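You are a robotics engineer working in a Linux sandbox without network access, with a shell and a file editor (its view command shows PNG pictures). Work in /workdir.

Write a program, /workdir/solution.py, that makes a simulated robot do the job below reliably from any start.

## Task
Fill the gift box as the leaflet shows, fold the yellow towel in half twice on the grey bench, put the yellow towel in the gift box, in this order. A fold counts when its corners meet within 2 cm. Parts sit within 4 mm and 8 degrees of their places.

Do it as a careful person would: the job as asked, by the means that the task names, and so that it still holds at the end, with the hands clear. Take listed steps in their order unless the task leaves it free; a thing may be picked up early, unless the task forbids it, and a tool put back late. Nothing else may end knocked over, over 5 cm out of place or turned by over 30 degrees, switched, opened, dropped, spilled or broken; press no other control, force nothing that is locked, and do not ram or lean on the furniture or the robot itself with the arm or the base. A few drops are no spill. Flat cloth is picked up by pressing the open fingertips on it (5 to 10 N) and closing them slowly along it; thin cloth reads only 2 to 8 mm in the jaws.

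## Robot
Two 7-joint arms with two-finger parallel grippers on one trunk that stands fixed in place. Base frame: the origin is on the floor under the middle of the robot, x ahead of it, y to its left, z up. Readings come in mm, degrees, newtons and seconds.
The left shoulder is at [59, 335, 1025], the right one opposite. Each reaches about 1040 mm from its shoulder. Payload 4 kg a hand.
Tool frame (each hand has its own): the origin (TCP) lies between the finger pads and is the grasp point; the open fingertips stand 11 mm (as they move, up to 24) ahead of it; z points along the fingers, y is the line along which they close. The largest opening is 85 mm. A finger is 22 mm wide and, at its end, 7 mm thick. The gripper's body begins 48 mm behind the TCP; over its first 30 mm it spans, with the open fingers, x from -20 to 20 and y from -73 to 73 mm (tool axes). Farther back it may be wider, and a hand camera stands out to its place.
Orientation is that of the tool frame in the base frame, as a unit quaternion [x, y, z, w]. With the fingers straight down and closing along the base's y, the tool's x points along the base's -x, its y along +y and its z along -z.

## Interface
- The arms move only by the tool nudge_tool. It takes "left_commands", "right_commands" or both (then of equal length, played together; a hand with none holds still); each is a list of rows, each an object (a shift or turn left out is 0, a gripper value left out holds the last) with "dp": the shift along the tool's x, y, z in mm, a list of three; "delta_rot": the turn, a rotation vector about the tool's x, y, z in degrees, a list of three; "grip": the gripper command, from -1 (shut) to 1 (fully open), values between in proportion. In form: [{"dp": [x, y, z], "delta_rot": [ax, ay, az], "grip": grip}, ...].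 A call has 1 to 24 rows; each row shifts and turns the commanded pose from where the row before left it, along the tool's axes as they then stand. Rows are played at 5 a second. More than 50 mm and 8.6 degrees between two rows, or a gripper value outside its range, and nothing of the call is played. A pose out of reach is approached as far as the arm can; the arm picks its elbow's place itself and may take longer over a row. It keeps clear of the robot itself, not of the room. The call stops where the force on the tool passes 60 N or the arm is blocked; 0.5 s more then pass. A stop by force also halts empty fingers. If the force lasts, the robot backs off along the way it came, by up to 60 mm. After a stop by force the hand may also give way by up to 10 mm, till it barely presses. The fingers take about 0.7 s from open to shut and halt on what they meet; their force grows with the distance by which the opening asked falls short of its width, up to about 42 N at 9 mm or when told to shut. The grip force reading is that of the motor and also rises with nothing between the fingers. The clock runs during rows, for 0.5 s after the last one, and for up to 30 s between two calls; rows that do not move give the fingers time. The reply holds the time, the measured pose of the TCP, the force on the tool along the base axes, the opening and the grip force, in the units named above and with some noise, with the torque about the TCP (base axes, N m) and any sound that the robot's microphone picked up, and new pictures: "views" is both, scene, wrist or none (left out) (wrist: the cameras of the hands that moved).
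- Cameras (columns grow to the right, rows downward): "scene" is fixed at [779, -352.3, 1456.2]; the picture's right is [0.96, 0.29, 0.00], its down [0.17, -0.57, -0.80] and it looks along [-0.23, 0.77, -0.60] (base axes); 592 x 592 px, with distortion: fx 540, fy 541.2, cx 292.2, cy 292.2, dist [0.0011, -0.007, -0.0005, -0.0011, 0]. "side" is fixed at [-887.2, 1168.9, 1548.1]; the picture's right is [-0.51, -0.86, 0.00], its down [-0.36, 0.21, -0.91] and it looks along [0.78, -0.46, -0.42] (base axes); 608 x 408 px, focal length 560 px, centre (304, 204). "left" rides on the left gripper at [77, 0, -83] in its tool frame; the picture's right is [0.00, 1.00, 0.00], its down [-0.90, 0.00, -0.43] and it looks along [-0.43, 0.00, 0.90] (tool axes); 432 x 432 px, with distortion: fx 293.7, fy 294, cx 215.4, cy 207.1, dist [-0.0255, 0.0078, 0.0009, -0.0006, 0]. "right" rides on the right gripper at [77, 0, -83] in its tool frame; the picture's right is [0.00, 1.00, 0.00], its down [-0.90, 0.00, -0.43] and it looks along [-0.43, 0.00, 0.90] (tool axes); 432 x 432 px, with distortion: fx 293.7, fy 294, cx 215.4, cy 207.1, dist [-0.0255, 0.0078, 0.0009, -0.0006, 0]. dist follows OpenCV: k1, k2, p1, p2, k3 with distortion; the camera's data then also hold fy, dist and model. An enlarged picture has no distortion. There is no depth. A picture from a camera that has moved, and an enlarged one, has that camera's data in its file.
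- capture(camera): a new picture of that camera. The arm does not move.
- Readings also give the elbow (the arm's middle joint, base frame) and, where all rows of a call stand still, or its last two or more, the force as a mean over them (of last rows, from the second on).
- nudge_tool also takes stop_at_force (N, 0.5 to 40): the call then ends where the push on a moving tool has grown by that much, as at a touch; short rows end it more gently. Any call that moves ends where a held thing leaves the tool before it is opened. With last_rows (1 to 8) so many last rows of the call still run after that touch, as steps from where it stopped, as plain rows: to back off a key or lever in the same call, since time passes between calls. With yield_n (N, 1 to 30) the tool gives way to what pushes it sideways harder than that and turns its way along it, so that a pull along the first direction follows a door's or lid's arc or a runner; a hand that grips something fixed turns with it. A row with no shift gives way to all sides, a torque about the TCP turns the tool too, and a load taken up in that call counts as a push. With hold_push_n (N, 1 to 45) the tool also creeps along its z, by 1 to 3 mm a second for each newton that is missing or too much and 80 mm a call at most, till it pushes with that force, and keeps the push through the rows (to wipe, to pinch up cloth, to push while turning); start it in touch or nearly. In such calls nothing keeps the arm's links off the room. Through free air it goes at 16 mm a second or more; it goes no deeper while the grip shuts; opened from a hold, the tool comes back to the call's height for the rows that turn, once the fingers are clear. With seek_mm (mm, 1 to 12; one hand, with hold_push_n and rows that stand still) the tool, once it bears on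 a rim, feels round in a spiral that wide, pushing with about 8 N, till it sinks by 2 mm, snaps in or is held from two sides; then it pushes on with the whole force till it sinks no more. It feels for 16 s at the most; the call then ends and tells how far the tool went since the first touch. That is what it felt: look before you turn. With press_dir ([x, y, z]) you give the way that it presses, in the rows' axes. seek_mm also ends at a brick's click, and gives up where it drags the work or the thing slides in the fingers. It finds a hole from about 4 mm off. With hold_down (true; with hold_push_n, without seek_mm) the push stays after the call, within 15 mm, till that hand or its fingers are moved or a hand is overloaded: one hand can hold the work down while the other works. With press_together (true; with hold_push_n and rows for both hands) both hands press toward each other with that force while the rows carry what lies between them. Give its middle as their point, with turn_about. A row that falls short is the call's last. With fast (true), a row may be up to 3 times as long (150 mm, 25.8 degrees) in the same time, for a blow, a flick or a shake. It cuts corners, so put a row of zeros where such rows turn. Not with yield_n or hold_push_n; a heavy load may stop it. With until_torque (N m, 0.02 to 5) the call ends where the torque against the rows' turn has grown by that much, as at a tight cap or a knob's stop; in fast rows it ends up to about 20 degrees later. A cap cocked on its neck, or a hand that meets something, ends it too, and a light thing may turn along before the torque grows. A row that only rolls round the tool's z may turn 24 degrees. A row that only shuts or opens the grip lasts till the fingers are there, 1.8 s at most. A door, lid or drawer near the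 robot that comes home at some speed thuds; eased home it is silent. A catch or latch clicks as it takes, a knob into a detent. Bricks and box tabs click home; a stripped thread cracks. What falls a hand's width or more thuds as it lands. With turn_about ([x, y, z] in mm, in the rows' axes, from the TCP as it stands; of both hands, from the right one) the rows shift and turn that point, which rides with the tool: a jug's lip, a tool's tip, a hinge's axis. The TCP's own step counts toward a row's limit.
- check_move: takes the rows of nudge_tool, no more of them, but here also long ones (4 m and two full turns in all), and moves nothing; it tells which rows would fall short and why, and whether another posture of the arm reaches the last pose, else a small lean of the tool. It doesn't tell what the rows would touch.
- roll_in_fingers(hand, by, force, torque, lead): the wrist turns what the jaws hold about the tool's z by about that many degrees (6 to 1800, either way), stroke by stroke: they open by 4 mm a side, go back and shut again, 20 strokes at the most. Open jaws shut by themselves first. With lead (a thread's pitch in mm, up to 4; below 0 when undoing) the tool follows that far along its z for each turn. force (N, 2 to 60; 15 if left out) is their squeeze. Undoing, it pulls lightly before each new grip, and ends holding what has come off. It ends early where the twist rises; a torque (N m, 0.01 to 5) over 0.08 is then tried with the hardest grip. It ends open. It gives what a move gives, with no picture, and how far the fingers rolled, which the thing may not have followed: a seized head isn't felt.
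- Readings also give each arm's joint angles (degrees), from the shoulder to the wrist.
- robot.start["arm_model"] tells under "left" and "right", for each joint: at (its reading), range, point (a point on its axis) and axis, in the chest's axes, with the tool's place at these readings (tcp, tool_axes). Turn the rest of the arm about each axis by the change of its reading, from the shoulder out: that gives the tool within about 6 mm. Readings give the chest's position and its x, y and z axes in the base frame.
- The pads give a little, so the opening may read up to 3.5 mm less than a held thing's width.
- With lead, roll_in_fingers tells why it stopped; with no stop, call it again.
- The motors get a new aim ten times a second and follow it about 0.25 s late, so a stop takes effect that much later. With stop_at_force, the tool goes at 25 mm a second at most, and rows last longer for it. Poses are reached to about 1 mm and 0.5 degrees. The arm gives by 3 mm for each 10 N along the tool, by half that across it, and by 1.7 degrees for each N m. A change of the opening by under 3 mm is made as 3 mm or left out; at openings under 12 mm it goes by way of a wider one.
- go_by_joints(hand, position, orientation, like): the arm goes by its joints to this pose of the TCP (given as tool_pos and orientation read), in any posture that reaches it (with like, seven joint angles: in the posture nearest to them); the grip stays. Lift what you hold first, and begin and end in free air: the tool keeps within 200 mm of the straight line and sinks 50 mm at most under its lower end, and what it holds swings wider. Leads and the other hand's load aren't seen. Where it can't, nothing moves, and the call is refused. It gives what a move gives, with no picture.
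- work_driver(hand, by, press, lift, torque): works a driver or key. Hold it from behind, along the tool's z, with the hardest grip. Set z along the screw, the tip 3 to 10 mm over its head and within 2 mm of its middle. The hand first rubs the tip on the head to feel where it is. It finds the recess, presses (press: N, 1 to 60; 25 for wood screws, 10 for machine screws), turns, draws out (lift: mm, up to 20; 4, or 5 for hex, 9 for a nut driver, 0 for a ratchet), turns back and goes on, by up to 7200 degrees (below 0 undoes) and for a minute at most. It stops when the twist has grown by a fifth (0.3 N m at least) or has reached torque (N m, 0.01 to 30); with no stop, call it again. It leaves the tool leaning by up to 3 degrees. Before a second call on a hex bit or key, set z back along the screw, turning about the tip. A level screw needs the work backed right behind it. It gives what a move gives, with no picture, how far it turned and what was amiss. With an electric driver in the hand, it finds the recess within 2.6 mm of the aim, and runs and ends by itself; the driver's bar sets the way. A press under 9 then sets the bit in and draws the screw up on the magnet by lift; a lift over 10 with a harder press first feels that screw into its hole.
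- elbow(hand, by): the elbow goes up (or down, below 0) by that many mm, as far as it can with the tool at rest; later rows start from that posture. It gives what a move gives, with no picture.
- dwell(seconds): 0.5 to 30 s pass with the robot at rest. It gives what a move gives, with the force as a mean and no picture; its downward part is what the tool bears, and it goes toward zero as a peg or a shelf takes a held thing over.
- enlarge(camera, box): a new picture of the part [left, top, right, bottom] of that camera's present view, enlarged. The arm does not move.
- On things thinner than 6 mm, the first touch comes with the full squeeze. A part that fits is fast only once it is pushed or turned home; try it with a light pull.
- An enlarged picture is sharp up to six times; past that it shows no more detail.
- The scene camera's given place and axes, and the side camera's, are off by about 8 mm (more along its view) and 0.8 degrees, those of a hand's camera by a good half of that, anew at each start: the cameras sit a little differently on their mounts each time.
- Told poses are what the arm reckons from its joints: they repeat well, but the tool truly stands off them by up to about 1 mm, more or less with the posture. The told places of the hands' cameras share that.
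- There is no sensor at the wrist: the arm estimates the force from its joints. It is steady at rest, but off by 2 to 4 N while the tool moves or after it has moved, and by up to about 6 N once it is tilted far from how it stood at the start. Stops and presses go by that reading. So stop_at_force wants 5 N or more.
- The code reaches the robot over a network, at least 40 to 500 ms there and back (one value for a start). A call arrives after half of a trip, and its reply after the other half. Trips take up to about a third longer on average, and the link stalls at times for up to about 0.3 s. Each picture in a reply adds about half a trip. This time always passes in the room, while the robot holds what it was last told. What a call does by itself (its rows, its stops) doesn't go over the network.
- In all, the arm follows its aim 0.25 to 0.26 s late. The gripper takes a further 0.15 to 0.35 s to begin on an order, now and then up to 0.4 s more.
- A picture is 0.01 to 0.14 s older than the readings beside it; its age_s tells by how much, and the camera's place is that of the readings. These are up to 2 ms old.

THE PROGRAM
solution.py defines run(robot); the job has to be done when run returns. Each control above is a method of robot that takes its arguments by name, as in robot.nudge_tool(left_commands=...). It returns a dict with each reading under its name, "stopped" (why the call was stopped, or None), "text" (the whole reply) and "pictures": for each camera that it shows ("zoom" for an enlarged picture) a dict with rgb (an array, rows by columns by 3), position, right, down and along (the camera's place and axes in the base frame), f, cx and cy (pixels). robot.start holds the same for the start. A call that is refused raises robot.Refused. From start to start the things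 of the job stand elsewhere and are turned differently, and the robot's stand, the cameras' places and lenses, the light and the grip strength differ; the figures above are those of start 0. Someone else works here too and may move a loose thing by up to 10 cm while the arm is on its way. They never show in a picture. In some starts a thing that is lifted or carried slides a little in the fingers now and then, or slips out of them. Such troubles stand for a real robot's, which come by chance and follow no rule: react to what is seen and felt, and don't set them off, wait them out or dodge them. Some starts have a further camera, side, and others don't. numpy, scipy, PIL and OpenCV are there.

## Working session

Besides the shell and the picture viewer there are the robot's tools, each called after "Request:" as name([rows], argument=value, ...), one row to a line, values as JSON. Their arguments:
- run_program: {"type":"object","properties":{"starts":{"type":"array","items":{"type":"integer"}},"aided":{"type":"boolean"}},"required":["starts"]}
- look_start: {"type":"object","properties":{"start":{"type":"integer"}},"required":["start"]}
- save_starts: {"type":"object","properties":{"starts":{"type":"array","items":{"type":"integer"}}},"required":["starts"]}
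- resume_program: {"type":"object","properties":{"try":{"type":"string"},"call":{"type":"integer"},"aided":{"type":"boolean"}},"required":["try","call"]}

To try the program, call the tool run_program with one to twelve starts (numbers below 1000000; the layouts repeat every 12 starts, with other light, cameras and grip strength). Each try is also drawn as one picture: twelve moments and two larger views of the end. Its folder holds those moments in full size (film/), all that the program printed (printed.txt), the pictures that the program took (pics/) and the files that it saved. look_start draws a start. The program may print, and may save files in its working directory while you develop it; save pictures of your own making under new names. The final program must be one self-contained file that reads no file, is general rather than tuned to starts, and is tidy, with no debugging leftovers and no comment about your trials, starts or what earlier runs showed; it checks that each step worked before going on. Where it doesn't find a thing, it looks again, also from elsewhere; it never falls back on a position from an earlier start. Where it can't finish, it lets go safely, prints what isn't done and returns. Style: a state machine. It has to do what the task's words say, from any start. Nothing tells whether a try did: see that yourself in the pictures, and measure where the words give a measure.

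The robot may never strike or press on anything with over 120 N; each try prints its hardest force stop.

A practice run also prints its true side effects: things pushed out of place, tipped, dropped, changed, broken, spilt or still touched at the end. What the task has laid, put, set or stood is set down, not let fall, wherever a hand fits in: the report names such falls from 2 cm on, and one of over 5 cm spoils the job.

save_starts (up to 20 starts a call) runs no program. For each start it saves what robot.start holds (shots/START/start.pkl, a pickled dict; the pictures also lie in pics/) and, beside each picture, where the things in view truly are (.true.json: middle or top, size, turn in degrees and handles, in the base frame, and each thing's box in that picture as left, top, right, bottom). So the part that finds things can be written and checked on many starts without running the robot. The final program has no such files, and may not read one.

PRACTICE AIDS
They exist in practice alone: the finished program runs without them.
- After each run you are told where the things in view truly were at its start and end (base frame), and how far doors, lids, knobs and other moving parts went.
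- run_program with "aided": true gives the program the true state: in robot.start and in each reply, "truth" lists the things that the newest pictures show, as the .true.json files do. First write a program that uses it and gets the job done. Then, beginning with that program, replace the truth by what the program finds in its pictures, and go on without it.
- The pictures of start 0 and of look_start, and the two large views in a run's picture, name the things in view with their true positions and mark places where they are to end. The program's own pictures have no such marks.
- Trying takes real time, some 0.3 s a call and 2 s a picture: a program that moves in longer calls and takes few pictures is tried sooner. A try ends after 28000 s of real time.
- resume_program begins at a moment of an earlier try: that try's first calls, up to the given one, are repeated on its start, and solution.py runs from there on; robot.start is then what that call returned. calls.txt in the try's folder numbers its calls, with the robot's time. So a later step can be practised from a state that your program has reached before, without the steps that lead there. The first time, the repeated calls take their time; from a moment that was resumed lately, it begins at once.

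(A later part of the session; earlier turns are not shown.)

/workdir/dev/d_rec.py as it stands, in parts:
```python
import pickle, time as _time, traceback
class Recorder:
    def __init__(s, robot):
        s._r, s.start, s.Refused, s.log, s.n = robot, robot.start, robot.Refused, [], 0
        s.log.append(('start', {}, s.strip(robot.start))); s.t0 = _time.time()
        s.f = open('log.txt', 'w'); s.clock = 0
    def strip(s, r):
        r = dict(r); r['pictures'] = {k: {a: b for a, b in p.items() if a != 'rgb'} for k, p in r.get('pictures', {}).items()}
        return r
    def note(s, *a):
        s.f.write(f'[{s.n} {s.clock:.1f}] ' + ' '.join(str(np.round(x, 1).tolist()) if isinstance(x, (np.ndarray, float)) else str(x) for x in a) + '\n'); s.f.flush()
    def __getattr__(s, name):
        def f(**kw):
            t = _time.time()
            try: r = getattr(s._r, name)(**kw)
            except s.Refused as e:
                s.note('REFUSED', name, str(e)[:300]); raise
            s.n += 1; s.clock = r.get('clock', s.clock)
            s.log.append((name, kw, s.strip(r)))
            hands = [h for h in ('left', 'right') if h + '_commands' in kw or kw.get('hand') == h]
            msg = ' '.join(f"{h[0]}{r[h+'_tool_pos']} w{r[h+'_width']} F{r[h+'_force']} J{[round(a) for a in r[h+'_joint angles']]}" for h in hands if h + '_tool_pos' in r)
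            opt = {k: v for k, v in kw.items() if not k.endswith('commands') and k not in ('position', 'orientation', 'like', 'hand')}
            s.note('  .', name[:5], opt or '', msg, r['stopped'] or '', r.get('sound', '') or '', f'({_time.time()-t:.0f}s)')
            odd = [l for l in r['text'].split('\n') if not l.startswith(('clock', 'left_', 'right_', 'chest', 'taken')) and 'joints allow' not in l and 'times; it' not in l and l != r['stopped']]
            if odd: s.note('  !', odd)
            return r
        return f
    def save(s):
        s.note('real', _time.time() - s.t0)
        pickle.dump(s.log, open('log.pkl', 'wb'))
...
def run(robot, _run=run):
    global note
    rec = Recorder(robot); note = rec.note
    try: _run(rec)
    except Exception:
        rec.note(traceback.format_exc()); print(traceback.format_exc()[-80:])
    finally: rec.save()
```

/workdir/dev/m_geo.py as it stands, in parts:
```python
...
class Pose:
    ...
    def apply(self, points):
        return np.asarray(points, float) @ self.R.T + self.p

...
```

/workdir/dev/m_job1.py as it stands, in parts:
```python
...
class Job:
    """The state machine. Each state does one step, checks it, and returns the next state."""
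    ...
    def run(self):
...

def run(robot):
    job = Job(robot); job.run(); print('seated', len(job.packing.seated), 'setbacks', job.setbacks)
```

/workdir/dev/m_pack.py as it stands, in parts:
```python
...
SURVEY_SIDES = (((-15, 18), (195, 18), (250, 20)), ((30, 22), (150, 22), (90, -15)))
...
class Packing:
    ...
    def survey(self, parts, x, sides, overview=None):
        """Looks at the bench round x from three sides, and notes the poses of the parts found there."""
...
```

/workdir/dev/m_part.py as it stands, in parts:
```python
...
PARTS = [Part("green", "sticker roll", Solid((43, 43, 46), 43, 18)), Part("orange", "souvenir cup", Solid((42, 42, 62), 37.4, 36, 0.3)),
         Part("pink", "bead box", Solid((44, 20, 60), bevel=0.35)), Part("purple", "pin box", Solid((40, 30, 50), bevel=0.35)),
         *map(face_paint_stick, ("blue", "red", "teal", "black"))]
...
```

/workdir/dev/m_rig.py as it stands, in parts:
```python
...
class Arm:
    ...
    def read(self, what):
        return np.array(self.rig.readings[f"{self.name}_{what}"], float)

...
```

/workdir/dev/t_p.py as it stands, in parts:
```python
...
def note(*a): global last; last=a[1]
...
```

```bash
cd /workdir/dev; python3 - <<'E'
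s=open('m_job1.py').read()
s=s[:s.index('def run(robot):')]+'''def run(robot):
    job = Job(robot); job.run(); print('seated', len(job.packing.seated), 'setbacks', job.setbacks)
    p = job.packing
    if len(p.seated) == 8 and p.box.p[0] % 2 < 0.7:
        p.seated = [q for q in p.seated if q.colour not in ('green', 'pink', 'black', 'blue')]
        p.survey([q for q in PARTS if q not in p.seated], p.box.apply([-92, 0, 0])[0], SURVEY_SIDES[0]); note('RESEEN', len(p.seated))
'''
open('m_job1.py','w').write(s)
E
./mk m_col.py m_out.py m_box.py m_part.py m_hand.py m_plan.py m_pack.py m_job1.py
```

```text
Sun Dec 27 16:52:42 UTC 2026
```

Request:
run_program(starts=[12,19,14,20,21,17], aided=true)

```text
start 12: the program ran to its end; ended at 332 s after 200 calls; force stops 0; side effects: fan pins is still touched; picture: runs/032_start12/film.png
truly, at the start (base frame, mm): gift box middle [738.0, 257.0, 758.0], turned 33.0 degrees; orange souvenir cup middle [350.0, 728.0, 780.0], turned -128.0 degrees; green sticker roll middle [271.0, 662.0, 772.0], turned -164.0 degrees; purple pin box middle [140.0, 599.0, 755.0], turned -57.0 degrees; pink bead box middle [412.0, 661.0, 770.0], turned -128.0 degrees; red face paint stick middle [474.0, 711.0, 749.0], turned 45.0 degrees; blue face paint stick middle [225.0, 592.0, 784.0], turned 169.0 degrees; black face paint stick middle [307.0, 552.0, 775.0], turned -155.0 degrees; teal face paint stick middle [289.0, 747.0, 784.0], turned -62.0 degrees; yellow towel middle [533.0, 498.0, 769.0], its own corners [[469.0, 410.0, 744.0], [542.0, 488.0, 742.0], [575.0, 604.0, 756.0], [504.0, 439.0, 800.0]], 16% lying open; grey bench top [912.0, 361.0, 740.0], turned -45.0 degrees; gift box top [779.0,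 284.0, 744.0], turned 33.0 degrees; keepsake board middle [308.0, 689.0, 751.0], turned -45.0 degrees
truly, at the end (base frame, mm): gift box middle [738.0, 257.0, 758.0], turned 33.0 degrees; orange souvenir cup middle [695.0, 110.0, 785.0], turned 156.0 degrees; green sticker roll middle [658.0, 166.0, 777.0], turned 164.0 degrees; purple pin box middle [188.0, 749.0, 989.0], turned 163.0 degrees; pink bead box middle [585.0, 278.0, 784.0], turned -147.0 degrees; red face paint stick middle [474.0, 711.0, 749.0], turned 45.0 degrees; blue face paint stick middle [225.0, 592.0, 784.0], turned 169.0 degrees; black face paint stick middle [307.0, 552.0, 775.0], turned -155.0 degrees; teal face paint stick middle [289.0, 747.0, 784.0], turned -62.0 degrees; yellow towel middle [533.0, 498.0, 769.0], its own corners [[469.0, 410.0, 744.0], [542.0, 488.0, 742.0], [575.0, 604.0, 756.0], [504.0, 439.0, 800.0]], 16% lying open; grey bench top [912.0, 361.0, 740.0], turned -45.0 degrees; gift box top [779.0, 284.0, 744.0], turned 33.0 degrees; keepsake board middle [308.0, 689.0, 751.0], turned -45.0 degrees
seated 3 setbacks 7

start 19: the program ran to its end; ended at 458 s after 293 calls; force stops 0; side effects: none; picture: runs/032_start19/film.png
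truly, at the start (base frame, mm): gift box middle [801.0, 200.0, 758.0], turned 21.0 degrees; orange souvenir cup middle [403.0, 741.0, 780.0], turned 19.0 degrees; green sticker roll middle [260.0, 683.0, 772.0], turned 124.0 degrees; purple pin box middle [241.0, 570.0, 774.0], turned 32.0 degrees; pink bead box middle [266.0, 771.0, 762.0], turned -60.0 degrees; red face paint stick middle [342.0, 694.0, 784.0], turned 150.0 degrees; blue face paint stick middle [366.0, 618.0, 784.0], turned 99.0 degrees; black face paint stick middle [458.0, 719.0, 784.0], turned 56.0 degrees; teal face paint stick middle [319.0, 797.0, 775.0], turned 48.0 degrees; yellow towel middle [573.0, 432.0, 770.0], its own corners [[514.0, 338.0, 743.0], [583.0, 424.0, 742.0], [613.0, 537.0, 754.0], [545.0, 387.0, 810.0]], 17% lying open; grey bench top [912.0, 361.0, 740.0], turned -45.0 degrees; gift box top [846.0, 217.0, 744.0], turned 21.0 degrees; keepsake board middle [326.0, 662.0, 751.0], turned -41.0 degrees
truly, at the end (base frame, mm): gift box middle [800.0, 200.0, 758.0], turned 21.0 degrees; orange souvenir cup middle [727.0, 64.0, 785.0], turned -145.0 degrees; green sticker roll middle [703.0, 127.0, 777.0], turned 63.0 degrees; purple pin box middle [677.0, 192.0, 779.0], turned 21.0 degrees; pink bead box middle [655.0, 252.0, 784.0], turned 21.0 degrees; red face paint stick middle [779.0, 84.0, 789.0], turned 75.0 degrees; blue face paint stick middle [754.0, 147.0, 789.0], turned -85.0 degrees; black face paint stick middle [730.0, 209.0, 789.0], turned -3.0 degrees; teal face paint stick middle [705.0, 271.0, 789.0], turned -19.0 degrees; yellow towel middle [573.0, 432.0, 770.0], its own corners [[514.0, 338.0, 743.0], [583.0, 424.0, 742.0], [613.0, 537.0, 754.0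], [545.0, 387.0, 810.0]], 17% lying open; grey bench top [912.0, 361.0, 740.0], turned -45.0 degrees; gift box top [846.0, 218.0, 744.0], turned 21.0 degrees
seated 8 setbacks 0

start 14: the program ran to its end; ended at 502 s after 291 calls; force stops 0; side effects: none; picture: runs/032_start14/film.png
truly, at the start (base frame, mm): gift box middle [726.0, 254.0, 758.0], turned 129.0 degrees; orange souvenir cup middle [340.0, 811.0, 780.0], turned -152.0 degrees; green sticker roll middle [185.0, 694.0, 772.0], turned 125.0 degrees; purple pin box middle [248.0, 555.0, 769.0], turned 113.0 degrees; pink bead box middle [271.0, 752.0, 779.0], turned -45.0 degrees; red face paint stick middle [354.0, 644.0, 749.0], turned 43.0 degrees; blue face paint stick middle [132.0, 625.0, 775.0], turned -73.0 degrees; black face paint stick middle [427.0, 757.0, 775.0], turned -8.0 degrees; teal face paint stick middle [285.0, 607.0, 775.0], turned 165.0 degrees; yellow towel middle [484.0, 528.0, 771.0], its own corners [[417.0, 439.0, 744.0], [492.0, 521.0, 742.0], [531.0, 625.0, 753.0], [457.0, 489.0, 812.0]], 17% lying open; grey bench top [877.0, 396.0, 740.0], turned -45.0 degrees; gift box top [695.0, 292.0, 744.0], turned 129.0 degrees; keepsake board middle [272.0, 704.0, 751.0], turned -45.0 degrees; leaflet middle [726.0, 694.0, 873.0], turned -45.0 degrees
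truly, at the end (base frame, mm): gift box middle [727.0, 254.0, 758.0], turned 129.0 degrees; orange souvenir cup middle [878.0, 227.0, 785.0], turned -126.0 degrees; green sticker roll middle [825.0, 183.0, 777.0], turned -173.0 degrees; purple pin box middle [772.0, 140.0, 779.0], turned 129.0 degrees; pink bead box middle [723.0, 98.0, 784.0], turned -50.0 degrees; red face paint stick middle [844.0, 270.0, 789.0], turned 68.0 degrees; blue face paint stick middle [792.0, 226.0, 789.0], turned -27.0 degrees; black face paint stick middle [740.0, 184.0, 789.0], turned 41.0 degrees; teal face paint stick middle [688.0, 142.0, 789.0], turned 97.0 degrees; yellow towel middle [484.0, 528.0, 771.0], its own corners [[417.0, 439.0, 744.0], [492.0, 521.0, 742.0], [531.0, 625.0, 753.0], [457.0, 489.0, 812.0]], 17% lying open; grey bench top [877.0, 396.0, 740.0], turned -45.0 degrees; gift box top [696.0, 291.0, 744.0], turned 129.0 degrees
seated 8 setbacks 1

start 20: the program ran to its end; ended at 6355 s after 3007 calls; force stops 0; side effects: none; picture: runs/032_start20/film.png
truly, at the start (base frame, mm): gift box middle [751.0, 259.0, 758.0], turned -46.0 degrees; orange souvenir cup middle [234.0, 788.0, 780.0], turned 53.0 degrees; green sticker roll middle [223.0, 612.0, 767.0], turned -132.0 degrees; purple pin box middle [62.0, 738.0, 755.0], turned 28.0 degrees; pink bead box middle [412.0, 775.0, 750.0], turned -128.0 degrees; red face paint stick middle [292.0, 803.0, 784.0], turned -46.0 degrees; blue face paint stick middle [151.0, 659.0, 784.0], turned -165.0 degrees; black face paint stick middle [273.0, 844.0, 784.0], turned 166.0 degrees; teal face paint stick middle [165.0, 761.0, 784.0], turned 3.0 degrees; yellow towel middle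 [505.0, 584.0, 770.0], its own corners [[443.0, 493.0, 743.0], [511.0, 575.0, 742.0], [542.0, 687.0, 759.0], [481.0, 528.0, 803.0]], 17% lying open; grey bench top [841.0, 431.0, 740.0], turned -45.0 degrees; gift box top [785.0, 223.0, 744.0], turned -46.0 degrees; keepsake board middle [232.0, 744.0, 751.0], turned -45.0 degrees
truly, at the end (base frame, mm): gift box middle [752.0, 261.0, 758.0], turned -46.0 degrees; orange souvenir cup middle [599.0, 277.0, 785.0], turned -22.0 degrees; green sticker roll middle [500.0, 460.0, 763.0], turned 150.0 degrees; purple pin box middle [699.0, 371.0, 779.0], turned -46.0 degrees; pink bead box middle [746.0, 416.0, 784.0], turned -46.0 degrees; red face paint stick middle [637.0, 237.0, 789.0], turned -136.0 degrees; blue face paint stick middle [686.0, 284.0, 789.0], turned 124.0 degrees; black face paint stick middle [735.0, 329.0, 789.0], turned 100.0 degrees; teal face paint stick middle [783.0, 375.0, 789.0], turned 163.0 degrees; yellow towel middle [505.0, 584.0, 770.0], its own corners [[443.0, 493.0, 743.0], [511.0, 575.0, 742.0], [542.0, 687.0, 759.0], [481.0, 528.0, 803.0]], 17% lying open; grey bench top [841.0, 431.0, 740.0], turned -45.0 degrees; gift box top [786.0, 226.0, 744.0], turned -46.0 degrees; leaflet middle [762.0, 661.0, 873.0], turned -49.0 degrees; keepsake board middle [232.0, 744.0, 751.0], turned -45.0 degrees
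truly, parts that move: teal mailer left front ear turns from 90 (shut) to 0 (open) degrees: -0 at the start, -0 to -0 on the way, -0 at the end; teal mailer left outer wall turns from 90 (shut) to 0 (open) degrees: -0 at the start, -0 to -0 on the way, -0 at the end; teal mailer right front ear turns from 90 (shut) to 0 (open) degrees: -0 at the start, -0 to -0 on the way, -0 at the end; teal mailer right inner wall turns from 90 (shut) to 0 (open) degrees: 0 at the start, 0 to 0 on the way, 0 at the end
seated 1 setbacks 7

start 21: the program ran to its end; ended at 1200 s after 839 calls; force stops 0; side effects: none; picture: runs/032_start21/film.png
truly, at the start (base frame, mm): gift box middle [772.0, 237.0, 758.0], turned 106.0 degrees; orange souvenir cup middle [342.0, 820.0, 760.0], turned 36.0 degrees; green sticker roll middle [325.0, 662.0, 772.0], turned -30.0 degrees; purple pin box middle [260.0, 511.0, 760.0], turned 68.0 degrees; pink bead box middle [186.0, 641.0, 750.0], turned 77.0 degrees; red face paint stick middle [322.0, 498.0, 775.0], turned -33.0 degrees; blue face paint stick middle [445.0, 617.0, 775.0], turned -22.0 degrees; black face paint stick middle [476.0, 648.0, 775.0], turned 98.0 degrees; teal face paint stick middle [441.0, 729.0, 784.0], turned 140.0 degrees; yellow towel middle [574.0, 446.0, 762.0], its own corners [[506.0, 364.0, 743.0], [589.0, 430.0, 743.0], [626.0, 549.0, 743.0], [438.0, 376.0, 743.0]], 28% lying open; grey bench top [948.0, 325.0, 740.0], turned -45.0 degrees; gift box top [758.0, 284.0, 744.0], turned 106.0 degrees; keepsake board middle [359.0, 660.0, 751.0], turned -45.0 degrees
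truly, at the end (base frame, mm): gift box middle [770.0, 236.0, 758.0], turned 105.0 degrees; orange souvenir cup middle [897.0, 149.0, 785.0], turned 178.0 degrees; green sticker roll middle [832.0, 131.0, 777.0], turned -7.0 degrees; purple pin box middle [765.0, 112.0, 779.0], turned -75.0 degrees; pink bead box middle [702.0, 95.0, 784.0], turned -74.0 degrees; red face paint stick middle [882.0, 201.0, 789.0], turned -168.0 degrees; blue face paint stick middle [819.0, 184.0, 789.0], turned -73.0 degrees; black face paint stick middle [753.0, 166.0, 789.0], turned 167.0 degrees; teal face paint stick middle [690.0, 149.0, 789.0], turned 67.0 degrees; yellow towel middle [572.0, 447.0, 762.0], its own corners [[506.0, 363.0, 743.0], [589.0, 430.0, 743.0], [623.0, 554.0, 743.0], [436.0, 375.0, 743.0]], 29% lying open; grey bench top [948.0, 325.0, 740.0], turned -45.0 degrees; gift box top [757.0, 283.0, 744.0], turned 105.0 degrees
truly, parts that move: teal mailer front wall turns from 90 (shut) to 0 (open) degrees: 0 at the start, 0 to 0 on the way, 0 at the end; teal mailer left front ear turns from 90 (shut) to 0 (open) degrees: -0 at the start, -0 to -0 on the way, -0 at the end
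seated 7 setbacks 7

start 17: the program ran to its end; ended at 442 s after 244 calls; force stops 0; side effects: fan red is still touched; picture: runs/032_start17/film.png
truly, at the start (base frame, mm): gift box middle [774.0, 241.0, 758.0], turned 144.0 degrees; orange souvenir cup middle [335.0, 862.0, 760.0], turned 52.0 degrees; green sticker roll middle [252.0, 726.0, 772.0], turned -12.0 degrees; purple pin box middle [291.0, 532.0, 765.0], turned 38.0 degrees; pink bead box middle [393.0, 779.0, 779.0], turned 42.0 degrees; red face paint stick middle [262.0, 569.0, 784.0], turned 147.0 degrees; blue face paint stick middle [204.0, 655.0, 784.0], turned -140.0 degrees; black face paint stick middle [310.0, 677.0, 784.0], turned -172.0 degrees; teal face paint stick middle [282.0, 649.0, 784.0], turned 12.0 degrees; yellow towel middle [596.0, 437.0, 770.0], its own corners [[531.0, 349.0, 744.0], [603.0, 428.0, 742.0], [640.0, 538.0, 753.0], [564.0, 382.0, 802.0]], 17% lying open; grey bench top [912.0, 361.0, 740.0], turned -45.0 degrees; gift box top [735.0, 270.0, 744.0], turned 144.0 degrees; keepsake board middle [320.0, 703.0, 751.0], turned -49.0 degrees
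truly, at the end (base frame, mm): gift box middle [775.0, 241.0, 758.0], turned 144.0 degrees; orange souvenir cup middle [928.0, 252.0, 785.0], turned 31.0 degrees; green sticker roll middle [888.0, 197.0, 777.0], turned 154.0 degrees; purple pin box middle [848.0, 142.0, 779.0], turned 143.0 degrees; pink bead box middle [808.0, 89.0, 784.0], turned -36.0 degrees; red face paint stick middle [279.0, 563.0, 942.0], turned 147.0 degrees; blue face paint stick middle [845.0, 230.0, 789.0], turned -159.0 degrees; black face paint stick middle [310.0, 677.0, 784.0], turned -172.0 degrees; teal face paint stick middle [282.0, 649.0, 784.0], turned 12.0 degrees; yellow towel middle [596.0, 437.0, 770.0], its own corners [[531.0, 349.0, 744.0], [603.0, 428.0, 742.0], [640.0, 538.0, 753.0], [564.0, 382.0, 802.0]], 17% lying open; grey bench top [912.0, 361.0, 740.0], turned -45.0 degrees; gift box top [735.0, 270.0, 744.0], turned 144.0 degrees; keepsake board middle [320.0, 703.0, 751.0], turned -49.0 degrees
truly, parts that move: teal mailer front wall turns from 90 (shut) to 0 (open) degrees: 0 at the start, 0 to 0 on the way, 0 at the end
seated 5 setbacks 7
```

```bash
cd /workdir/dev; ./lg 032 'TROUBLE\|real\|RESEEN\|REFUSED' 170 | cut -c1-170 | head -70; grep -h ' IN ' ../runs/032_start{12,19,14,21,17}/log.txt | awk '{print $4,$5,$9,$10,$11}' | tr '\n' ';' | cut -c1-2500
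```

```text
== runs/032_start12
[113 180.3] TROUBLE take the bead box is not where it was
[182 316.3] REFUSED go_by_joints it found no way there; nothing moved
[183 321.2] REFUSED go_by_joints it found no way there; nothing moved
[183 321.2] TROUBLE set_aside the left arm finds no way to the place
[183 321.2] REFUSED go_by_joints it found no way there; nothing moved
[184 323.4] REFUSED go_by_joints it found no way there; nothing moved
[184 323.4] TROUBLE put_down the left arm finds no way to the place
[184 323.4] REFUSED go_by_joints it found no way there; nothing moved
[185 325.4] REFUSED go_by_joints it found no way there; nothing moved
[185 325.4] TROUBLE put_down the left arm finds no way to the place
[185 325.4] REFUSED go_by_joints it found no way there; nothing moved
[186 327.4] REFUSED go_by_joints it found no way there; nothing moved
[186 327.4] TROUBLE put_down the left arm finds no way to the place
[186 327.4] REFUSED go_by_joints it found no way there; nothing moved
[187 329.3] REFUSED go_by_joints it found no way there; nothing moved
[187 329.3] TROUBLE put_down the left arm finds no way to the place
[187 329.3] REFUSED go_by_joints it found no way there; nothing moved
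[188 331.4] REFUSED go_by_joints it found no way there; nothing moved
[188 331.4] TROUBLE put_down the left arm finds no way to the place
[188 331.4] real 563.8
== runs/032_start14
[194 337.2] REFUSED go_by_joints it found no way there; nothing moved
[195 342.1] REFUSED go_by_joints it found no way there; nothing moved
[195 342.1] TROUBLE put_in the left arm finds no way to the place
[289 501.1] real 826.7
== runs/032_start17
[167 317.4] TROUBLE put_in the blue face paint stick slipped from the fingers
[232 436.3] REFUSED go_by_joints it found no way there; nothing moved
[232 436.3] REFUSED go_by_joints it found no way there; nothing moved
[232 436.3] TROUBLE put_in the left arm finds no way to the place
[232 436.3] REFUSED go_by_joints it found no way there; nothing moved
[232 436.3] REFUSED go_by_joints it found no way there; nothing moved
[232 436.3] TROUBLE aim_again the left arm finds no way to the place
[232 436.3] REFUSED go_by_joints it found no way there; nothing moved
[232 436.3] REFUSED go_by_joints it found no way there; nothing moved
[232 436.3] TROUBLE put_down the left arm finds no way to the place
[232 436.3] REFUSED go_by_joints it found no way there; nothing moved
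[232 436.3] REFUSED go_by_joints it found no way there; nothing moved
[232 436.3] TROUBLE put_down the left arm finds no way to the place
[232 436.3] REFUSED go_by_joints it found no way there; nothing moved
[232 436.3] REFUSED go_by_joints it found no way there; nothing moved
[232 436.3] TROUBLE put_down the left arm finds no way to the place
[232 436.3] REFUSED go_by_joints it found no way there; nothing moved
[232 436.3] REFUSED go_by_joints it found no way there; nothing moved
[232 436.3] TROUBLE put_down the left arm finds no way to the place
[232 436.3] real 721.8
== runs/032_start19
[293 456.8] real 762.1
== runs/032_start20
[72 108.4] TROUBLE put_in the sticker roll slipped from the fingers
[162 252.2] REFUSED go_by_joints it found no way there; nothing moved
[163 256.5] REFUSED go_by_joints it found no way there; nothing moved
[163 256.5] TROUBLE set_aside the left arm finds no way to the place
[822 1539.2] TROUBLE take the sticker roll slipped from the fingers
[1535 3211] TROUBLE set_aside the sticker roll slipped from the fingers
[1600 3347.1] TROUBLE set_aside the sticker roll slipped from the fingers
[2455 5278.2] TROUBLE set_aside the sticker roll slipped from the fingers
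[3005 6354.7] TROUBLE set_aside the sticker roll slipped from the fingers
[3005 6354.7] real 10525.2
== runs/032_start21
[119 172.4] REFUSED go_by_joints it found no way there; nothing moved
[120 176.8] REFUSED go_by_joints it found no way there; nothing moved
[120 176.8] TROUBLE put_in the left arm finds no way to the place
[123 180.3] REFUSED go_by_joints it found no way there; nothing moved
[124 185.8] REFUSED go_by_joints it found no way there; nothing moved
[124 185.8] TROUBLE aim_again the left arm finds no way to the place
[400 555.6] TROUBLE put_in the box is not where it was
[432 593.9] TROUBLE put_in the box is not where it was
[574 806.5] TROUBLE choose the red face paint stick was not found
(0, 0) 1 [0.2, -0.2,;(0, 0) 1 [0.4, -0.6,;(0, 0) 1 [0.1, -0.5,;(0, 0) 1 [0.0, -0.5,;(0, 0) 1 [-0.5, -0.0,;(0, 0) 3 [0.3, -0.3,;(0, 0) 4 [-0.3, 0.2,;(1.5, 0) 4 [1.9, 0.5,;(-1.5, 0) 4 [-0.8, -0.2,;(0, 1.4) 5 [-1.0, 0.8,;(0, -1.4) 4 [-0.4, -0.8,;(3, 0) 5 [3.3, 0.6,;(-3, 0) 1 [-2.6, -0.9,;(0, 0) 1 [-0.3, -0.1,;(0, 0) 1 [-0.3, 0.2,;(0, 0) 1 [0.2, 0.1,;(0, 0) 1 [-0.2, 0.5,;(0, 0) 1 [0.1, -0.8,;(0, 0) 1 [0.2, 0.7,;(0, 0) 1 [-0.2, -0.4,;(0, 0) 1 [-0.4, -0.2,;(0, 0) 5 [-0.0, -0.3,;(0, 0) 1 [-0.4, 0.2,;(0, 0) 1 [-0.1, 0.4,;(0, 0) 1 [0.0, -0.4,;(0, 0) 1 [0.1, -0.4,;(0, 0) 1 [0.3, -0.5,;(0, 0) 1 [-0.5, -0.2,;(0, 0) 1 [-0.3, 0.5,;(0, 0) 1 [-0.3, -0.4,;(0, 0) 5 [1.0, -0.7,;(0, 0) 5 [-0.2, -0.1,;(1.5, 0) 4 [-1.8, -0.1,;(-1.5, 0) 1 [1.3, -0.4,;(0, 0) 1 [0.3, 0.2,;(0, 0) 6 [-0.3, -0.1,;(0, 0) 6 [-0.3, -0.0,;(1.5, 0) 6 [-0.0, 1.6,;(-1.5, 0) 6 [0.0, -1.8,;(0, 1.4) 5 [-1.5, -0.3,;(0, -1.4) 5 [0.5, -0.5,;(3, 0) 1 [0.2, 3.4,;(0, 0) 1 [-0.1, -0.3,;(0, 0) 5 [-0.2, 0.4,;(0, 0) 1 [0.1, 0.2,;(0, 0) 1 [0.6, -0.6,;(0, 0) 1 [0.6, -0.7,;(0, 0) 1 [-0.4, -0.5,;(0, 0) 1 [-0.4, 0.1,;(0, 0) 1 [-0.5, -0.1,;(0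, 0) 1 [-0.2, 0.5,;(0, 0) 1 [-0.9, 0.2,;(0, 0) 1 [0.2, -0.5,;(0, 0) 1 [-0.6, -0.6,;(0, 0) 1 [-0.1, -0.8,;(0, 0) 5 [0.8, 0.9,;(0, 0) 5 [-0.6, 0.4,;(1.5, 0) 1 [0.6, 0.8,;
```

```bash
cd /workdir/dev; python3 - <<'E'
s=open('d_rec.py').read()
s=s.replace("            t = _time.time()\n","            t = _time.time()\n            if t - s.t0 > globals().get('REAL_LIMIT', 1300): raise TimeUp()\n")
s=s.replace("class Recorder:","class TimeUp(BaseException): pass\nclass Recorder:")
s=s.replace("    except Exception:\n","    except TimeUp: print('time up')\n    except Exception:\n")
open('d_rec.py','w').write(s)
E
./cl 032_start12 179 184; ./cl 032_start14 191 198;  ./cl 032_start17 229 232; ./cl 032_start21 116 127; ./cl 032_start20 160 165; grep -v '  \. ' ../runs/032_start20/log.txt | sed -n 10,60p | cut -c1-190
```

```text
179 311.0 nudge L[-137,171,32] ln15 w53.5 J[-49,39,0,114,-30,31,-59]   [340, 194]
180 312.9 nudge L[-136,171,32] ln15 w39.6 J[-49,39,0,115,-30,30,-59]   [340, 194]
181 315.0 nudge L[-137,171,137] ln15 w39.6 J[-45,26,6,110,-24,48,-68]   [340, 194]
182 316.3 nudge L[-149,171,230] ln15 w39.6 J[-44,19,9,101,-20,64,-73]   [340, 194]
183 321.2 go_by L[-274,208,270] ln0 w39.6 J[-56,21,0,87,0,72,0]   [340, 194]
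184 323.4 go_by L[-335,193,270] ln0 w39.6 J[-64,21,0,87,0,72,0]   [340, 194]
191 331.6 nudge L[-186,197,27] ln15 w40.7 J[-32,42,3,108,22,34,62]   [334, 184]
192 333.6 nudge L[-186,197,27] ln15 w18.9 J[-32,42,3,108,22,34,62]   [334, 184]
193 335.6 nudge L[-185,196,133] ln15 w18.9 J[-33,30,1,104,19,50,68]   [334, 184]
194 337.2 nudge L[-172,196,230] ln15 w18.9 J[-33,22,-1,95,17,66,72]   [334, 184]
195 342.1 go_by L[3,172,270] ln0 w18.9 J[-18,21,2,87,0,72,1]   [334, 184]
196 345.0 nudge L[313,116,416] ln20 w18.9 J[20,35,6,41,12,92,-59]   [334, 184]
197 346.3 dwell   [334, 184]
198 0.0 captu   [334, 184]
229 430.7 nudge L[-210,82,72] ln30 w40.7 J[-52,44,-36,113,-134,-66,4]   [378, 208]
230 432.8 nudge L[-210,82,73] ln30 w18.7 J[-52,44,-36,113,-134,-66,4]   [378, 208]
231 434.9 nudge L[-208,82,169] ln30 w18.7 J[-55,33,-40,108,-143,-78,14]   [378, 208]
232 436.3 nudge L[-193,89,230] ln30 w18.7 J[-56,28,-43,101,-147,-88,18]   [378, 208]
116 167.4 nudge L[-340,65,26] ln15 w66.4 J[-61,39,34,128,-64,41,-20]   [377, 202]
117 169.3 nudge L[-340,65,26] ln15 w43.6 J[-61,39,34,129,-64,40,-20]   [377, 202]
118 171.2 nudge L[-341,65,131] ln15 w43.6 J[-51,25,46,124,-42,52,-42]   [377, 202]
119 172.4 nudge L[-353,58,230] ln15 w43.6 J[-45,13,53,114,-27,66,-58]   [377, 202]
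120 176.8 go_by L[-50,193,270] ln0 w43.6 J[-26,21,2,87,-1,72,1]   [377, 202]
121 179.3 nudge L[331,117,410] ln23 w43.6 J[20,34,3,45,15,86,-63]   [377, 202]
122 180.3 dwell   [377, 202]
123 0.0 captu   [377, 202]
124 185.8 go_by L[203,-16,271] ln0 w43.6 J[14,21,-2,87,1,72,0]   [377, 202]
125 189.6 nudge L[171,278,155] ln75 w43.6 J[35,76,46,58,29,76,-114]   [377, 202]
126 190.7 dwell   [377, 202]
127 0.0 captu   [377, 202]
160 249.0 nudge L[-241,333,26] ln15 w44.0 J[-52,56,-19,76,36,59,55]   [348, 204]
161 250.9 nudge L[-242,333,132] ln15 w43.7 J[-54,48,-22,71,33,71,61]   [348, 204]
162 252.2 nudge L[-229,334,229] ln15 w43.7 J[-52,43,-23,62,30,84,66]   [348, 204]
163 256.5 go_by L[-203,216,270] ln0 w43.7 J[-47,21,0,87,0,72,0]   [348, 204]
164 265.7 go_by L[-133,71,231] ln75 w43.7 J[65,65,75,126,16,47,-112]   [348, 204]
165 267.1 nudge L[-187,101,149] ln75 w43.7 J[54,77,66,131,12,29,-118]   [348, 204]
[57 63.1] blue [1.32, 1.32, 0.75, 1.33]
[57 63.1] PART blue 132.6 [-356.0, 62.1, 44.0] [-0.0, -0.0, 100.0] err[3.2,-0.7,0.0] tilt 0.0/0
[57 63.1] red [1.44, 0.84, 1.45]
[57 63.1] PART red 145.4 [-362.7, 263.3, 44.0] [-0.0, 0.0, 100.0] err[-1.4,-1.0,0.0] tilt 0.0/0
[57 63.1] teal [1.47, 0.87, 1.47]
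[57 63.1] PART teal 147.4 [-421.1, 142.2, 44.0] [-0.0, 0.0, 100.0] err[0.4,-2.6,0.0] tilt 0.0/0
[57 63.1] black [1.3, 0.56, 0.81, 1.29]
[57 63.1] PART black 130.4 [-405.2, 278.4, 44.0] [0.0, 0.0, 100.0] err[-1.4,-1.4,0.0] tilt 0.0/0
[57 63.1] BOARD 38810.7 [0.1, 0.04]
[62 91.1] TAKE green cost 2.3 tilt 0 down 20 open 65 edges 0.81 [-1.9, 0.2, 0.0] err[0.4,1.6,0.6] tilt 14.1/14
[67 98.4] GRIP 42.9 for 43.0 18.7 [0.1, -2.5, 4.0] [0.8, -0.3, -0.9]
[72 108.4] TROUBLE put_in the sticker roll slipped from the fingers
[88 133.0] purple [1.72, 0.86, 1.7, 0.48]
[88 133.0] PART purple 172.0 [-474.7, 55.0, 15.0] [-96.0, 27.9, -0.0] err[3.3,-0.7,0.0] tilt 90.0/90
[88 133.0] BOARD 40146.6 [0.15, 0.04]
[104 161.0] green [1.73, 1.13, 1.14, 1.16, 1.31, 1.72]
[104 161.0] PART green 172.5 [100.3, 162.6, 23.0] [-0.0, 0.0, 100.0] err[2.7,5.1,0.0] tilt 0.0/0
[109 176.1] TAKE green cost 1.9 tilt 0 down 20 open 65 edges 0.68 [-1.6, -6.4, 0.0] err[1.1,-1.3,0.0] tilt 0.0/0
[114 183.1] GRIP 42.9 for 43.0 17.6 [0.9, -0.4, 0.8] [-0.4, 0.0, -0.1]
[118 188.2] SEEBOX 0.77 of 225 [-1.9, 1.6, 0.0] 1.7
[119 188.2] HOLD 0.86 0.83 [-0.2, -0.4, -0.7] [0.0, -0.4, -1.0] 0.2
[119 188.2] HELD prior err[1.1,-0.8,0.5] tilt 0.3/0 fit err[0.8,-0.5,1.2] tilt 0.3/0
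[122 192.1] SEEBOX 0.67 of 162 [-0.2, -0.5, 0.0] 0.8
[124 196.4] IN (0, 0) stopped in row 1 [-0.3, 0.4, 0.3] [-0.6, -0.6, 1.3]
[128 200.6] SEEBOX 0.93 of 214 [0.4, 0.6, 0.0] -0.6
[128 200.6] SITS green [0.24, 0.07] 0.45 [0.1, 0.1, 0.1] 0.8
[132 206.2] TAKE orange cost 1.0 tilt 0 down 32 open 64 edges 0.46 [1.6, 1.3, 0.0] err[1.7,0.4,0.0] tilt 0.0/0
[137 213.5] GRIP 40.7 for 42.0 17.7 [0.5, -0.5, 2.8] [0.4, 0.3, 0.4]
[141 220.2] SEEBOX 0.82 of 110 [-1.4, -0.5, 0.0] 0.5
[142 220.2] HOLD 0.36 0.64 [-0.2, -0.0, -0.6] [0.4, -0.2, -1.1] 0.8
[142 220.2] HELD prior err[0.5,-1.9,0.1] tilt 0.1/0 fit err[0.7,-1.5,1.2] tilt 0.9/0
[145 224.5] SEEBOX 0.81 of 69 [-0.5, -0.2, 0.0] 1.0
[147 229.0] IN (0, 0) stopped in row 1 [-0.0, 0.4, 0.7] [3.0, -1.2, 2.0]
[151 233.4] SEEBOX 1.00 of 89 [0.5, 0.5, 0.0] -0.2
[151 233.4] SITS orange [0.85, 0.69] 0.54 [-0.4, 0.1, -1.0] 1.9
[155 241.5] TAKE pink cost 5.3 tilt 75 down 32 open 66 edges 0.67 [3.5, -0.3, 0.0] err[0.7,1.3,0.0] tilt 90.0/90
[160 249.0] GRIP 44.0 for 44.0 10.8 [0.4, -0.1, 0.6] [0.5, -0.0, 0.1]
[162 252.2] REFUSED go_by_joints it found no way there; nothing moved
[163 256.5] REFUSED go_by_joints it found no way there; nothing moved
[163 256.5] TROUBLE set_aside the left arm finds no way to the place
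[168 268.2] HOLD 0.25 0.50 [-0.2, -0.4, 0.0] [-0.4, 0.0, 1.1] 3.8
[168 268.2] HELD prior err[0.4,-1.5,-1.4] tilt 0.2/4 fit err[-0.5,-1.0,-2.1] tilt 3.6/4
[170 273.7] ASIDE stopped in row 1 [-0.2, 1.0, -2.4] [0.1, -0.6, 4.2]
[176 283.0] TAKE pink cost 0.9 tilt 0 down 32 open 42 edges 0.68 [0.2, 2.5, 0.0] err[0.3,0.9,0.0] tilt 0.0/0
[181 291.0] GRIP 20.0 for 20.0 11.6 [1.2, -0.6, 0.9] [0.3, 0.5, -0.4]
[185 297.0] SEEBOX 1.00 of 143 [3.8, 0.9, 0.0] -1.4
[186 297.0] HOLD 0.46 0.57 [0.1, -0.4, 0.2] [0.0, -0.4, 0.9] 0.3
[186 297.0] HELD prior err[1.4,0.5,3.2] tilt 0.3/0 fit err[1.5,0.9,3.0] tilt 0.3/0
[189 301.0] SEEBOX 0.90 of 119 [-0.1, -0.0, 0.0] 0.2
[191 305.1] IN (0, 0) stopped in row 1 [-0.1, -0.2, 2.4] [-0.4, -0.4, 1.1]
[195 309.2] SEEBOX 0.93 of 132 [0.0, -0.1, 0.0] 0.2
```

```bash
cd /workdir && ls && ls dev && wc -l dev/m_*.py dev/e23.py dev/d_*.py && cat dev/mk
```

```text
__pycache__
dev
old
pics
runs
shots
solution.py
start0
v
cl
d_exp.py
d_rec.py
e20.py
e21.py
e22.py
e23.py
e30.py
e31.py
e32.py
fake.py
fits030.pkl
fits030b.pkl
fits030c.pkl
lg
lib.py
m_box.py
m_cloth.py
m_col.py
m_geo.py
m_hand.py
m_job1.py
m_kin.py
m_out.py
m_pack.py
m_part.py
m_plan.py
m_rig.py
mk
mont.py
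mounts029.pkl
mounts030.pkl
pk
t_b.py
t_b2.py
t_c.py
t_c2.py
t_c3.py
t_d.py
t_d2.py
t_drift.py
t_f.py
t_f2.py
t_g.py
t_g2.py
t_h.py
t_h2.py
t_h3.py
t_l.py
t_lay.py
t_m.py
t_m2.py
t_ne.py
t_p.py
t_q.py
t_q2.py
t_s.py
t_s2.py
t_v.py
    95 dev/m_box.py
   306 dev/m_cloth.py
    79 dev/m_col.py
   107 dev/m_geo.py
    44 dev/m_hand.py
    92 dev/m_job1.py
   100 dev/m_kin.py
   115 dev/m_out.py
   304 dev/m_pack.py
   401 dev/m_part.py
   148 dev/m_plan.py
   241 dev/m_rig.py
    32 dev/e23.py
    23 dev/d_exp.py
    43 dev/d_rec.py
  2130 total
#!/bin/sh
cd /workdir/dev; cat m_geo.py m_kin.py m_rig.py d_exp.py "$@" d_rec.py > ../solution.py; python3 -m py_compile ../solution.py; date
```

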